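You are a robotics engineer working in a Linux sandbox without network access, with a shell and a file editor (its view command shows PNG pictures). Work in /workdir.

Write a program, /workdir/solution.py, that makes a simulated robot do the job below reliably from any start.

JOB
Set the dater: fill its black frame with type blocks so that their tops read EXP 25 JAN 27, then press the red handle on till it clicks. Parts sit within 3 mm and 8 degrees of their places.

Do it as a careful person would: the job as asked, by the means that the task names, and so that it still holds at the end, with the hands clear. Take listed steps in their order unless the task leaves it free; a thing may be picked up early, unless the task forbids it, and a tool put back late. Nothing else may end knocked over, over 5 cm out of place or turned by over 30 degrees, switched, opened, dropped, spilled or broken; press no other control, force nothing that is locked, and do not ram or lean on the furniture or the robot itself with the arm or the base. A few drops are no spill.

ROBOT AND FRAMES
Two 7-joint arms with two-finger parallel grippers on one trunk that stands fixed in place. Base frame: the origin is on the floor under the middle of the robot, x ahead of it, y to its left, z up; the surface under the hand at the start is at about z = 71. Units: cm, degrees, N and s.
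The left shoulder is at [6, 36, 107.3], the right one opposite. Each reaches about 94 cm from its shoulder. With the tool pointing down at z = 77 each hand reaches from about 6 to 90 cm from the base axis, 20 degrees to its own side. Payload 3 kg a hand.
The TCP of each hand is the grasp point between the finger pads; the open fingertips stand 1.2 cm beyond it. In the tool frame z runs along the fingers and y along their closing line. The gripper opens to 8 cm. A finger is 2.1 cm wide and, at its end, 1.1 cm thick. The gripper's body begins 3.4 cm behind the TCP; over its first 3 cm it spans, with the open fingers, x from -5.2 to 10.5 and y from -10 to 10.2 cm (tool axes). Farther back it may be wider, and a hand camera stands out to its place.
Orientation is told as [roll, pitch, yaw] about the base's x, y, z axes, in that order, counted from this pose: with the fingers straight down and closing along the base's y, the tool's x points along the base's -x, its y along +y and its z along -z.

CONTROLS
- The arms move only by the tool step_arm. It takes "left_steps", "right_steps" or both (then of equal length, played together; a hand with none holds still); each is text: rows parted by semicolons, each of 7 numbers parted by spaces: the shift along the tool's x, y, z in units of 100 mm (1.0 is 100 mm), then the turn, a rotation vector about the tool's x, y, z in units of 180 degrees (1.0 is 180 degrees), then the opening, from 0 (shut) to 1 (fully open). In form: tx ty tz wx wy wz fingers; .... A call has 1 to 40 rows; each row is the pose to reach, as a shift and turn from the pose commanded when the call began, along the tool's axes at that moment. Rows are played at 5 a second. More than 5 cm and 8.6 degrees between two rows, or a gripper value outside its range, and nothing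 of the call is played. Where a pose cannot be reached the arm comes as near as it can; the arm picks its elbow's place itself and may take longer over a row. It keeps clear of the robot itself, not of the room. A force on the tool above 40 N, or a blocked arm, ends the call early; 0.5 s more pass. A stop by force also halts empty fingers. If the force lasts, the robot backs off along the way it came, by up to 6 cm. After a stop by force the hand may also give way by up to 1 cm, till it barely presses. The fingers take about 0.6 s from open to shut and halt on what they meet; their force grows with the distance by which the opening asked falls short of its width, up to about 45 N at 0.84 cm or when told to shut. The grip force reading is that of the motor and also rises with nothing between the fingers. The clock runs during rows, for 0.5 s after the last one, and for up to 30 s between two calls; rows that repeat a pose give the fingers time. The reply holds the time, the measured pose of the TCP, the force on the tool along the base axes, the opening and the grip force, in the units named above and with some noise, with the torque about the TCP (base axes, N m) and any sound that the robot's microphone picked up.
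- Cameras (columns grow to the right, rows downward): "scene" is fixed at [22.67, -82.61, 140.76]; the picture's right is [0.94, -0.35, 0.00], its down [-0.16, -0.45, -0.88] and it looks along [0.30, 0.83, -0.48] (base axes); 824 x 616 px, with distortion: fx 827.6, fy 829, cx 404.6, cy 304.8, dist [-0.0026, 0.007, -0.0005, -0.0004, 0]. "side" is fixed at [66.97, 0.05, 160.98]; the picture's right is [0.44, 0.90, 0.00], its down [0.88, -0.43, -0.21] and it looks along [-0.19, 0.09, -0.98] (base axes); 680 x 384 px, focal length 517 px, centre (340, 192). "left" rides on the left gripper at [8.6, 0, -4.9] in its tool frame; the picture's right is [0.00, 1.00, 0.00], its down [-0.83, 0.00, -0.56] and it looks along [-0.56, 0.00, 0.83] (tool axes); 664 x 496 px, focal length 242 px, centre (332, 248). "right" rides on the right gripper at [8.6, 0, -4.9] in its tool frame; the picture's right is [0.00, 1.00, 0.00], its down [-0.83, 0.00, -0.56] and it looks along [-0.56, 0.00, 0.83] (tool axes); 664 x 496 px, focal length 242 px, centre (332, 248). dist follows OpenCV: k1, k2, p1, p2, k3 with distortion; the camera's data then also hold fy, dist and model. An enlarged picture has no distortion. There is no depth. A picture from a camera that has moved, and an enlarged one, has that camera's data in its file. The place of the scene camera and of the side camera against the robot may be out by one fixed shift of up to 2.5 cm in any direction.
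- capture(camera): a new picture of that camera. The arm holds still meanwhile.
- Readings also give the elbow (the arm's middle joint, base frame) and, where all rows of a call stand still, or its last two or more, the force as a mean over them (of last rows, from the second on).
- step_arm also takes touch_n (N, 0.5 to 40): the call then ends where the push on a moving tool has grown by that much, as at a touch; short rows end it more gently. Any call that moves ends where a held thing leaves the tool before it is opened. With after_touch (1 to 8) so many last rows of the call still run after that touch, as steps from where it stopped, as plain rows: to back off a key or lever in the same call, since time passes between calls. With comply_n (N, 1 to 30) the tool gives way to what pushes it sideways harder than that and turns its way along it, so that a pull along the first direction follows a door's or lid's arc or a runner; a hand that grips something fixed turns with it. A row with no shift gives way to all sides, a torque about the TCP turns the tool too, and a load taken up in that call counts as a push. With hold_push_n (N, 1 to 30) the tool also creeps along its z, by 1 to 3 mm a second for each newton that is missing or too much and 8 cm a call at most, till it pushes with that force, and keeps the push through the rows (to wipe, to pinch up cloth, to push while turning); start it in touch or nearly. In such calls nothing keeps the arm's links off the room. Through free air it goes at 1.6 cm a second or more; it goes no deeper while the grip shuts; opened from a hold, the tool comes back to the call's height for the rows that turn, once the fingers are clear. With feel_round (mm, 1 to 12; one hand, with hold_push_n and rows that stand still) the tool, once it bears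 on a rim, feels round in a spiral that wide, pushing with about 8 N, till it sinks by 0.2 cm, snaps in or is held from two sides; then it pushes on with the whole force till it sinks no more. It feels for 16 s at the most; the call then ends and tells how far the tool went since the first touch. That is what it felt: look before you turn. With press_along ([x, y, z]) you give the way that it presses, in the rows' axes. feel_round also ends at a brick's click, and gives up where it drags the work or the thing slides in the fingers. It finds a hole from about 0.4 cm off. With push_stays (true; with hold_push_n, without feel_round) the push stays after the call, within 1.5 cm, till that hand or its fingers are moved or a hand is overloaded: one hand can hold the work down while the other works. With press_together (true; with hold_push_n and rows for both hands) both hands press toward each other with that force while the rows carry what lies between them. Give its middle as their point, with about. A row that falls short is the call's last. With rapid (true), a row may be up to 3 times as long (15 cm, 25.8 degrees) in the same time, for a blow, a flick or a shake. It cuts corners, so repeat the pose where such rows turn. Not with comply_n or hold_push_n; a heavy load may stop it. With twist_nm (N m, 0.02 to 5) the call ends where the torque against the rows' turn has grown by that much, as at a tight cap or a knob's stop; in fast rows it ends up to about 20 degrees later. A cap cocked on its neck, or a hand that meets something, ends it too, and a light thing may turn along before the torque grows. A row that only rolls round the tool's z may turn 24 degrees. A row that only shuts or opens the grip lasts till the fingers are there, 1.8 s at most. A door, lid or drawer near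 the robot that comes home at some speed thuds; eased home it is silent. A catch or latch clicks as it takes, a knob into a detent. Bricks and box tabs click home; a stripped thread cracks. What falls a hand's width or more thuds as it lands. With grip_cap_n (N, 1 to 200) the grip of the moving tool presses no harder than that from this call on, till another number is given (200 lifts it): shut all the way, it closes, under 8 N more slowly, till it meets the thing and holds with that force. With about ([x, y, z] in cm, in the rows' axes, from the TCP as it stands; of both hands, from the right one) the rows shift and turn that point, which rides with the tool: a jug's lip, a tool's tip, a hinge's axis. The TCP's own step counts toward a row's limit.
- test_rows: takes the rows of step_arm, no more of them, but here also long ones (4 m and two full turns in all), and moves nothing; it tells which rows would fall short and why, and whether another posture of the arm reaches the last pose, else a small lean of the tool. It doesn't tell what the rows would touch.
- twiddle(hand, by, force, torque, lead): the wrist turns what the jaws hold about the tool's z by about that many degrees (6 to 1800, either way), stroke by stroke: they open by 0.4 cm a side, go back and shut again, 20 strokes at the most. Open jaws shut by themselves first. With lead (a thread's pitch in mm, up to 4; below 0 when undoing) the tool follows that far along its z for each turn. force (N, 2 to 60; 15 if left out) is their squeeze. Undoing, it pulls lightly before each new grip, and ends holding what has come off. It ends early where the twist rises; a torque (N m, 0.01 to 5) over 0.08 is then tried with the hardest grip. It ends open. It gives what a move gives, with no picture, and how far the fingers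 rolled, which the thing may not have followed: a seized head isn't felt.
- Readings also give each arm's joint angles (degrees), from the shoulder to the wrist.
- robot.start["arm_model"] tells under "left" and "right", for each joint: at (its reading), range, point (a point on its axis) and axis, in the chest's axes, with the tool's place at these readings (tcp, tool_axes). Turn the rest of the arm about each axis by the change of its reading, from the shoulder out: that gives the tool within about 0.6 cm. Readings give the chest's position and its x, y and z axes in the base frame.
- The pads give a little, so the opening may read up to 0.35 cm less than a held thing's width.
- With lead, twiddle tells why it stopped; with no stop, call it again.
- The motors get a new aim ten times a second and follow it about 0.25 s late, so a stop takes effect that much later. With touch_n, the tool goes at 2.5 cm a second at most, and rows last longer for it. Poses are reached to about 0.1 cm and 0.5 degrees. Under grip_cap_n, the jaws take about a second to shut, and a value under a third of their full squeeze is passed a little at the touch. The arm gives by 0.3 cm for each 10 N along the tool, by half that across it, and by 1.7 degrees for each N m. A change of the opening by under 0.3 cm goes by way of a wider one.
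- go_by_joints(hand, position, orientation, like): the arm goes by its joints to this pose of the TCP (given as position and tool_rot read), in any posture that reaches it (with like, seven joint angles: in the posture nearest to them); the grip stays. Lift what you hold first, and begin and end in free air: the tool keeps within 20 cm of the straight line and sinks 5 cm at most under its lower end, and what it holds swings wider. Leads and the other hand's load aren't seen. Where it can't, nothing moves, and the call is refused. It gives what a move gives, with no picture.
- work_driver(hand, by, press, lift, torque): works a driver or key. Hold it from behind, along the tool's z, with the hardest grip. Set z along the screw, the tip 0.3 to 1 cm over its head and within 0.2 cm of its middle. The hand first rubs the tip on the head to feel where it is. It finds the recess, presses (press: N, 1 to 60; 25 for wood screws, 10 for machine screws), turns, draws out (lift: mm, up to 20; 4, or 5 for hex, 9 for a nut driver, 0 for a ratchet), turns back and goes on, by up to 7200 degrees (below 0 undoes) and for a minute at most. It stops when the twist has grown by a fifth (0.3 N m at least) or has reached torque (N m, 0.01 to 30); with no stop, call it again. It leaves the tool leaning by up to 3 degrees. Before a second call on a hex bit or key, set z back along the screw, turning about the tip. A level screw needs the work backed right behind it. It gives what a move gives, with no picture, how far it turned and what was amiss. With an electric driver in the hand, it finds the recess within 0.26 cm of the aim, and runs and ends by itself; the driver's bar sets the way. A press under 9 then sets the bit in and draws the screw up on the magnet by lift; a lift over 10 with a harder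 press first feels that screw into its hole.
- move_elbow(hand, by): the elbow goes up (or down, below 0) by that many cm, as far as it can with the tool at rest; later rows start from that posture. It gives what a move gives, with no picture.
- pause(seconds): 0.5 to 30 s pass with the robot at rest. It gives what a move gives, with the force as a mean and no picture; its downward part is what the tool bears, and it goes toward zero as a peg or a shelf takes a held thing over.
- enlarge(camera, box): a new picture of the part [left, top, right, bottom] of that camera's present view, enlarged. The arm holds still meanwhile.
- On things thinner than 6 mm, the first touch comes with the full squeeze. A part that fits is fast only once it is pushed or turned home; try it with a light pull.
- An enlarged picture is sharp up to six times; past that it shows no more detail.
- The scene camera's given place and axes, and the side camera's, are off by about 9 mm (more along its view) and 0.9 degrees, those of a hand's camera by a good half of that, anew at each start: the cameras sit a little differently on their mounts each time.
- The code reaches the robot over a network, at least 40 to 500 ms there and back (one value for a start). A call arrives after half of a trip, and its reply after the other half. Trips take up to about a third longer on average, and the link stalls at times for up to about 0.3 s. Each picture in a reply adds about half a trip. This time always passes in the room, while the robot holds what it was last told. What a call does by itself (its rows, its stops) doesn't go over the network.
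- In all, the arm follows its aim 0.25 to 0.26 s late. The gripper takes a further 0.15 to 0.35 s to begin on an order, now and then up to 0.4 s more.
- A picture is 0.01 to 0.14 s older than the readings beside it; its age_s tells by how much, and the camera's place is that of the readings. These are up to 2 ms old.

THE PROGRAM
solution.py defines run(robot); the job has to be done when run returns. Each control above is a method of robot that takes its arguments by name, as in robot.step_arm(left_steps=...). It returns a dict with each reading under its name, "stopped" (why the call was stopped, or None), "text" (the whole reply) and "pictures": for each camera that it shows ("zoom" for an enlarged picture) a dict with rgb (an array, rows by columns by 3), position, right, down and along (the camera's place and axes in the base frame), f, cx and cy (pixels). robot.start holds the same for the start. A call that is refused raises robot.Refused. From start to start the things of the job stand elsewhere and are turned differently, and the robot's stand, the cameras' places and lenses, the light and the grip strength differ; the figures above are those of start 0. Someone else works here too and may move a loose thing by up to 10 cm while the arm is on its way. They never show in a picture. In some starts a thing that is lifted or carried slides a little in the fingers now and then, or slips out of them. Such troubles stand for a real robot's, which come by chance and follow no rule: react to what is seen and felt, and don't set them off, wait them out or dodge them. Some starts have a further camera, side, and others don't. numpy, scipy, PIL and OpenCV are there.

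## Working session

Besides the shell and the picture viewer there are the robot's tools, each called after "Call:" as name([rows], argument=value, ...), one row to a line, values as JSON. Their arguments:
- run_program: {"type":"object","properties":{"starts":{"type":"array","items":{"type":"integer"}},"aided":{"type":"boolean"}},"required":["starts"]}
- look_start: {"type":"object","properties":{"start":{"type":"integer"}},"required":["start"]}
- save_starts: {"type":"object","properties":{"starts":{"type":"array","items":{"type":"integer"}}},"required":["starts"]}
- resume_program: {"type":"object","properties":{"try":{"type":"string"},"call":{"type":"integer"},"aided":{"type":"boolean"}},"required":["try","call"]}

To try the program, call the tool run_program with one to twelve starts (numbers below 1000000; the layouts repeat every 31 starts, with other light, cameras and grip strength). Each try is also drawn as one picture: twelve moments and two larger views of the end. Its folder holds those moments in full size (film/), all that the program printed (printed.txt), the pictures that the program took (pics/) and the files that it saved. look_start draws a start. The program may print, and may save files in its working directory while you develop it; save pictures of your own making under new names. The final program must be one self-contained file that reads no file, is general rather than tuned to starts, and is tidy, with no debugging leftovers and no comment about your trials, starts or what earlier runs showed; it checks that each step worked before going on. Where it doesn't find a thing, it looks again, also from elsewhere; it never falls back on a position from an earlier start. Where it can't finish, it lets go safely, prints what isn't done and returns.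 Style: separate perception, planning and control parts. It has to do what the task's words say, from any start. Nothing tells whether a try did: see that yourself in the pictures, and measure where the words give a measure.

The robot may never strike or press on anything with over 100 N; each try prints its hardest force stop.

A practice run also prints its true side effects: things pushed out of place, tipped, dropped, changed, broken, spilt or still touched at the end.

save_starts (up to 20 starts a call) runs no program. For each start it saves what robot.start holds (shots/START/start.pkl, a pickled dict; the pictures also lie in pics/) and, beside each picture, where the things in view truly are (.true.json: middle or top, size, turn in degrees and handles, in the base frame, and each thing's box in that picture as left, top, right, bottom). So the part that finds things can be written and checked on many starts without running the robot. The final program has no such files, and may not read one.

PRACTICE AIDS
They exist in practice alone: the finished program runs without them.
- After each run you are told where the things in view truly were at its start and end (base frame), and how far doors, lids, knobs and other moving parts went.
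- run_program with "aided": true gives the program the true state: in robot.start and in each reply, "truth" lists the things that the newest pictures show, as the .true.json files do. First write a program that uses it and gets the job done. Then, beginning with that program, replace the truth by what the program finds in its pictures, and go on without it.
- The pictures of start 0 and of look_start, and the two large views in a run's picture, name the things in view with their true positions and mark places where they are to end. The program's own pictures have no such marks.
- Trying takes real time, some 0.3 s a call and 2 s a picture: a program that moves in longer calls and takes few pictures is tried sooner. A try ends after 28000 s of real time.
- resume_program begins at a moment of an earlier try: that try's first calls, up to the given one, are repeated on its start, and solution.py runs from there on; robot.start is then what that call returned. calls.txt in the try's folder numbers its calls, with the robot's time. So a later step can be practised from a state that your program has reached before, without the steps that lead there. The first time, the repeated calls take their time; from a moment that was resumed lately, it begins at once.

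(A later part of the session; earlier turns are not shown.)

```bash
cd /workdir; python3 dev/pics.py 025_start32 64 68 72 76 80 83 2>&1 | tail -1; cat runs/025_start32/calls.txt | sed -n '58,93p' | tr '\n' ';'
```

```text
ValueError: 64 is not in list
58 95.8 s step_arm;59 97.5 s step_arm;60 99.6 s step_arm;61 99.8 s test_rows;62 104.6 s step_arm;63 106.2 s step_arm;64 106.4 s test_rows;65 107.9 s step_arm;66 108.1 s enlarge;67 109.4 s test_rows;68 113.3 s step_arm;69 113.5 s enlarge;70 115.0 s test_rows;71 118.5 s step_arm;72 118.7 s enlarge;73 120.3 s test_rows;74 123.0 s step_arm;75 123.2 s enlarge;76 124.9 s test_rows;77 130.0 s step_arm;78 130.2 s test_rows;79 132.1 s step_arm;80 132.3 s enlarge;81 136.4 s test_rows;82 138.2 s step_arm;83 138.4 s enlarge;84 142.5 s step_arm;85 142.6 s test_rows;86 145.7 s step_arm;87 145.9 s capture;88 146.2 s test_rows;89 148.7 s step_arm;90 148.9 s capture;91 149.2 s test_rows;92 151.5 s step_arm;93 151.7 s capture;
```

```bash
cd /workdir; python3 dev/pics.py 025_start32 66 69 72 75 80 83; sed -n '/^def upturned_blocks/,$p' src/d_shapes.py; grep -n '^def \|^class \|^[A-Z_, ]* = ' src/c_labels.py src/d_shapes.py
```

```text
def upturned_blocks(view, text, top):
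    """The poses of blocks that stand on their tops at this height, told by their red type."""
    look, size = 4 * view.redness(), (block_width(text) - 0.5, BLOCK_DEPTH - 0.7, 0.3)
    foot = top + BLOCK_HEIGHT
    for patch in cv2.findContours(np.uint8(look > 0.5), cv2.RETR_LIST, cv2.CHAIN_APPROX_NONE)[0]:
        middle, sides, yaw = cv2.minAreaRect(np.float32(view.on_plane(patch[:, 0], foot)[:, :2]))
        if 0.7 < np.prod(sides) / np.prod(size[:2]) < 2.4:
            fits = [fit_outline(view, look, level_pose((*middle, foot), yaw + quarter), size,
                                np.array(LEVEL_LEEWAY), (0.4, 0.2, 0.1)) for quarter in (0, 90)]
            pose, agreed = max(fits, key=lambda fit: fit[1])
            if agreed > 0.7:
                yield pose @ make_pose(UPTURNED, -UP * BLOCK_HEIGHT)


# ---- The table -----------------------------------------------------------------------


def bare_table(view, grid, seeds):
    """Where on the grid the picture shows the plain surface that most seeds lie on."""
    pixels = view.project(grid)
    rgb = np.log(cv2.GaussianBlur(sample(view.rgb, pixels), (0, 0), 1.0) + 8)
    light = rgb.mean(axis=-1)
    tint = rgb - light[..., None]
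    slope = np.hypot(*np.gradient(light, grid[0, 1, 0] - grid[0, 0, 0]))
    seen = view.holds(pixels, 3)
    smooth = seen & (slope < 0.11)
    grey = seeds & smooth & (np.linalg.norm(tint, axis=-1) < 0.2)
    if grey.sum() < 30:
        return np.zeros_like(seen)
    alike = seen & (np.linalg.norm(tint - np.median(tint[grey], axis=0), axis=-1) < 0.05)
    patches, _ = ndimage.label(ndimage.binary_opening(smooth & alike, iterations=2))
    votes = np.bincount(patches[grey], minlength=2)
    table = patches == 1 + votes[1:].argmax()
    cells, nearest = ndimage.distance_transform_edt(~table, return_indices=True)
    shade = light - light[tuple(nearest)]
    return alike & (cells < 5) & (shade > -0.5) & (shade < 0.06)

src/c_labels.py:7:class Mount:
src/c_labels.py:15:class View:
src/c_labels.py:57:def sample(image, pixels):
src/c_labels.py:62:def through(homography, points):
src/c_labels.py:67:def standardised(rows):
src/c_labels.py:73:PIXELS_PER_GRAIN = 6
src/c_labels.py:74:BETWEEN_PADS = 1.7  # the depth of a held label that the pads never hide
src/c_labels.py:75:PLAY_IN_PADS = (0.12, 0.05, 0.4, 0.6, 2.0, 0.6)  # across, along the closing line, down
src/c_labels.py:79:class Sighting:
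src/c_labels.py:101:def key_points(text):
src/c_labels.py:107:def label_grid(width, step):
src/c_labels.py:113:def label_print(text, step, blur):
src/c_labels.py:131:def slant_trials(width):
src/c_labels.py:141:def red_bars(view):
src/c_labels.py:160:def smoothed(grey, homography, blur):
src/c_labels.py:166:def guess_labels(grey, middle, span):
src/c_labels.py:182:def align_label(grey, text, homography, step, blur, freedoms, depth):
src/c_labels.py:222:def make_sighting(view, text, homography, misfit, spread):
src/c_labels.py:232:def fit_label(view, text, homography, tolerance, depth=BLOCK_DEPTH):
src/c_labels.py:242:def read_labels(view):
src/c_labels.py:254:def follow_label(view, text, pose):
src/c_labels.py:273:def label_pose(sighting, likely_up=UP):
src/c_labels.py:292:def held_label_pose(view, text, expected, tool):
src/d_shapes.py:4:LEVEL_LEEWAY = (3, 3, 0.01, 0.05, 0.05, 20)
src/d_shapes.py:5:FREE_LEEWAY = (3, 3, 1, 4, 4, 20)
src/d_shapes.py:6:HELD_LEEWAY = (0.1, 0.1, 0.1, 1, 1, 8)
src/d_shapes.py:7:HANDLE_AGREES = 0.5
src/d_shapes.py:10:def plane_grid(middle, reach, step, height):
src/d_shapes.py:17:def find_oblong(view, inside, around, size, middle, reach, height):
src/d_shapes.py:37:def silhouette(view, pose, size):
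src/d_shapes.py:53:def fit_outline(view, look, pose, size, leeway, reaches):
src/d_shapes.py:89:def spot_frame(view, middle, reach, table):
src/d_shapes.py:96:def measure_frame(view, middle, table):
src/d_shapes.py:116:def fit_handle(view, guess, leeway):
src/d_shapes.py:128:def find_handle(view, middle, reach, heights):
src/d_shapes.py:142:def upturned_blocks(view, text, top):
src/d_shapes.py:159:def bare_table(view, grid, seeds):
```

View /workdir/dev/t1.png

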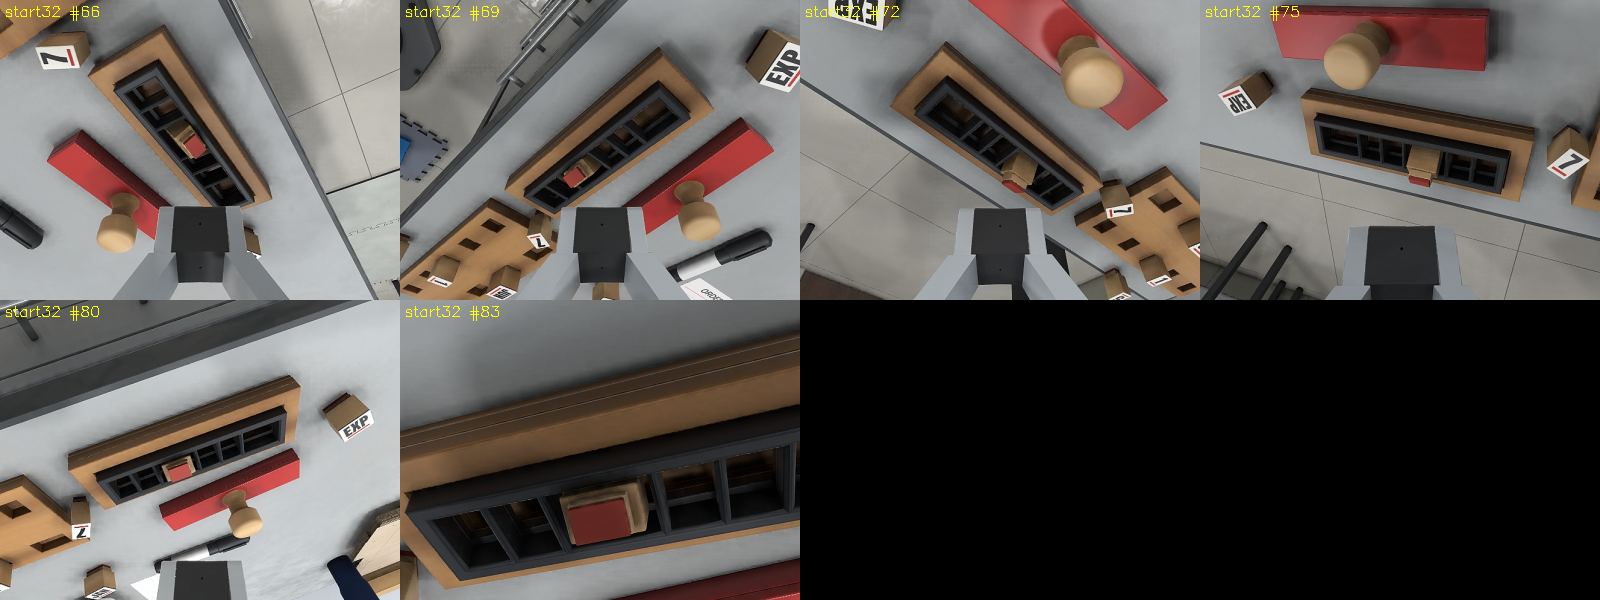

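```bash
cd /workdir; sed -n '1,141p' src/d_shapes.py; sed -n '1,72p' src/c_labels.py
```

```text
# ---- Frame, handle and upturned blocks -----------------------------------------------

LEVEL_LEEWAY = (3, 3, 0.01, 0.05, 0.05, 20)
FREE_LEEWAY = (3, 3, 1, 4, 4, 20)
HELD_LEEWAY = (0.1, 0.1, 0.1, 1, 1, 8)
HANDLE_AGREES = 0.5


def plane_grid(middle, reach, step, height):
    """A level square of points; x grows along the columns, y along the rows."""
    ticks = np.arange(-reach, reach + step / 2, step)
    x, y = np.meshgrid(ticks + middle[0], ticks + middle[1])
    return np.stack([x, y, np.full_like(x, height)], axis=-1)


def find_oblong(view, inside, around, size, middle, reach, height):
    """The level oblong that best has the one look inside and the other around it."""
    step = 0.3
    grid = plane_grid(middle, reach + 9, step, height)
    pixels = view.project(grid)
    inside, around = (np.float32((np.clip(sample(look, pixels), 0, 1) - 0.5) * view.holds(pixels))
                      for look in (inside, around))
    patch = plane_grid((0, 0), 9, step, 0)
    best = (-1.0, None)
    for yaw in range(0, 180, 3):
        beyond = (np.abs(patch @ turn(UP * yaw))[..., :2] - np.array(size[:2]) / 2).max(axis=-1)
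        core, ring = np.float32(beyond < 0), np.float32((beyond > 0.2) & (beyond < 1.1))
        scores = (cv2.matchTemplate(inside, core / core.sum(), cv2.TM_CCORR)
                  + cv2.matchTemplate(around, ring / ring.sum(), cv2.TM_CCORR))
        if scores.max() > best[0]:
            row, column = np.add(np.unravel_index(scores.argmax(), scores.shape), len(patch) // 2)
            best = scores.max(), level_pose(grid[row, column], yaw)
    return best


def silhouette(view, pose, size):
    """Points along the outline of a box, in its own axes, and the edges' directions."""
    half = np.array(size) / 2
    eye = place_points(np.linalg.inv(pose), view.pose[:3, 3]) + UP * half[2]
    points, edges = [], []
    for axis, signs in product(range(3), product((1, -1), repeat=2)):
        across = [other for other in range(3) if other != axis]
        if np.count_nonzero(eye[across] * signs > half[across]) == 1:
            line = np.zeros((int(np.clip(size[axis] * 6, 6, 36)), 3))
            line[:, axis] = np.linspace(0.2 - half[axis], half[axis] - 0.2, len(line))
            line[:, across] = half[across] * signs
            points.extend(line - UP * half[2])
            edges.extend([np.eye(3)[axis]] * len(line))
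    return np.array(points), np.array(edges)


def fit_outline(view, look, pose, size, leeway, reaches):
    """Moves a box till its outline lies where the look drops off.

    leeway tells how far it may be off in each of its six freedoms. Returns the pose and
    the share of the outline that agrees.
    """
    start, six = pose, np.zeros(6)
    for reach in reaches:
        points, edges = silhouette(view, pose, size)
        pixels = view.project(place_points(pose, points))
        along = unit(view.project(place_points(pose, points + 0.1 * edges)) - pixels)
        normals = along[:, ::-1] * [1, -1]
        normals *= np.sign(np.sum(normals * (pixels - pixels.mean(axis=0)), axis=1))[:, None]
        scale = view.f / distance(view.pose, pose)
        offsets = np.arange(-reach * scale - 3, reach * scale + 3, 0.25)
        profiles = sample(look, pixels[:, None] + normals[:, None] * offsets[:, None])
        drop = -ndimage.gaussian_filter1d(np.clip(profiles, 0, 1), 5, axis=1, order=1)
        found = offsets[drop.argmax(axis=1)]
        used = (drop.max(axis=1) > 0.012) & view.holds(pixels, 3)
        if used.sum() < 20:
            return pose, 0.0
        targets = pixels + normals * found[:, None]

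        def misses(six):
            seen = view.project(place_points(start @ small_pose(six), points))
            return np.sum((seen - targets) * normals, axis=1)[used] / scale

        def residuals(six):
            miss = misses(six) / (0.02 + 0.15 * reach)
            return np.r_[np.sign(miss) * np.sqrt(np.log1p(miss ** 2)), six / leeway]

        six = least_squares(residuals, six).x
        pose = start @ small_pose(six)
    return pose, np.count_nonzero(np.abs(misses(six)) < 0.04 + 1.0 / scale) / len(points)


def spot_frame(view, middle, reach, table):
    """A score and a rough pose of the dark frame in its wooden rest."""
    brown = view.brownness()
    dark = 2.2 - 3.2 * view.rgb[..., 0] / np.percentile(view.rgb[..., 0], 70)
    return find_oblong(view, dark, 5 * brown, FRAME_SIZE, middle, reach, table + FRAME_TOP - 0.4)


def measure_frame(view, middle, table):
    """The frame's pose from a picture taken right above it, or None."""
    brown = view.brownness()
    score, pose = find_oblong(view, 1 - 5 * brown, 5 * brown, FRAME_SIZE, middle, 4,
                              table + FRAME_TOP)
    if score < 0.25:
        return None
    leeway = np.array([3, 3, 1, 0.01, 0.01, 10])
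    pose, agreed = fit_outline(view, 1 - 3.5 * brown, pose, FRAME_SIZE, leeway, (0.45, 0.3, 0.15))
    if agreed < 0.6:
        return None
    x = np.arange(-6.5, 6.5, 0.02)
    strip = np.stack(np.broadcast_arrays(x, np.linspace(-0.7, 0.7, 15)[:, None], 0), axis=-1)
    colour = np.log(sample(view.rgb, view.project(place_points(pose, strip))).mean(axis=0) + 10)
    ridges = np.abs(ndimage.gaussian_filter1d(colour[:, 2], 3, order=2))
    drawn = np.abs(x[:, None] - DIVIDERS).min(axis=1) < 0.3
    flipped = ridges[drawn[::-1] & ~drawn].mean() > ridges[drawn & ~drawn[::-1]].mean()
    return pose @ level_pose((0, 0, 0), 180) if flipped else pose


def fit_handle(view, guess, leeway):
    """The handle's pose, starting from a guess at it, and the share of its outline that agrees."""
    look, best = 4 * view.redness(), (guess, 0.0)
    for twist in (0, 12, -12, 25, -25):
        fit = fit_outline(view, look, guess @ level_pose((0, 0, 0), twist), HANDLE_SIZE,
                          np.array(leeway), (1.5, 0.8, 0.4, 0.15))
        best = max(best, fit, key=lambda each: each[1])
        if best[1] > 0.7:
            break
    return best


def find_handle(view, middle, reach, heights):
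    """The handle's pose, level at one of these heights if that fits about as well, or None."""
    red = 5 * view.redness() - 0.1
    best, most = None, 0.0
    for height in heights:
        score, guess = find_oblong(view, red, 1 - red, HANDLE_SIZE, middle, reach, height - 0.3)
        if score > 0.3:
            for leeway, handicap in ((LEVEL_LEEWAY, 0.0), (FREE_LEEWAY, 0.18)):
                pose, agreed = fit_handle(view, shifted(guess, 0.3 * UP), leeway)
                if agreed > max(HANDLE_AGREES, most + handicap):
                    best, most = pose, agreed - handicap
    return best



# ======================================================================================
# Perception
# ======================================================================================


class Mount:
    """How a hand camera truly sits, as against the place that its pictures tell."""

    def __init__(self):
        self.error = np.eye(4)
        self.doubt = np.inf  # in cm


class View:
    """One picture of a hand camera."""

    def __init__(self, picture, mount):
        self.rgb = np.asarray(picture["rgb"], np.float32)
        self.mount = mount
        axes = np.column_stack([picture["right"], picture["down"], picture["along"]])
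        self.told = make_pose(Rotation.from_matrix(axes).as_matrix(), picture["position"])
        self.f = float(picture["f"])
        self.centre = np.array([picture["cx"], picture["cy"]], float) - 0.5
        self.size = np.array(self.rgb.shape[1::-1])
        self.lens = np.array([[self.f, 0, self.centre[0]], [0, self.f, self.centre[1]], [0, 0, 1]])
        self.grey = np.ascontiguousarray(self.rgb[..., 1])

    @property
    def pose(self):
        return self.told @ self.mount.error

    def project(self, points):
        pose = self.pose
        local = (np.asarray(points) - pose[:3, 3]) @ pose[:3, :3]
        return self.f * local[..., :2] / np.maximum(local[..., 2:], 1e-3) + self.centre

    def holds(self, pixels, margin=0):
        return np.all((pixels >= margin) & (pixels <= self.size - 1 - margin), axis=-1)

    def on_plane(self, pixels, height):
        """The points at this height that these pixels show."""
        pose = self.pose
        flat = (np.asarray(pixels, float) - self.centre) / self.f
        rays = flat @ pose[:3, :2].T + pose[:3, 2]
        return pose[:3, 3] + rays * (height - pose[2, 3]) / np.minimum(rays[..., 2:], -1e-3)

    def redness(self):
        red, green, blue = cv2.split(cv2.GaussianBlur(self.rgb, (0, 0), 0.7))
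        return (red - 2 * green + blue) / (red + green + blue + 30)

    def brownness(self):
        red, _, blue = cv2.split(cv2.GaussianBlur(self.rgb, (0, 0), 0.7))
        return (red - blue) / (red + blue + 30)


def sample(image, pixels):
    pixels = np.asarray(pixels, np.float32)
    return cv2.remap(image, pixels, None, cv2.INTER_LINEAR, borderMode=cv2.BORDER_REPLICATE)


def through(homography, points):
    mapped = points @ homography[:, :2].T + homography[:, 2]
    return mapped[..., :2] / mapped[..., 2:]


def standardised(rows):
    return unit(rows - rows.mean(axis=-1, keepdims=True))


# ---- Type blocks ---------------------------------------------------------------------
```

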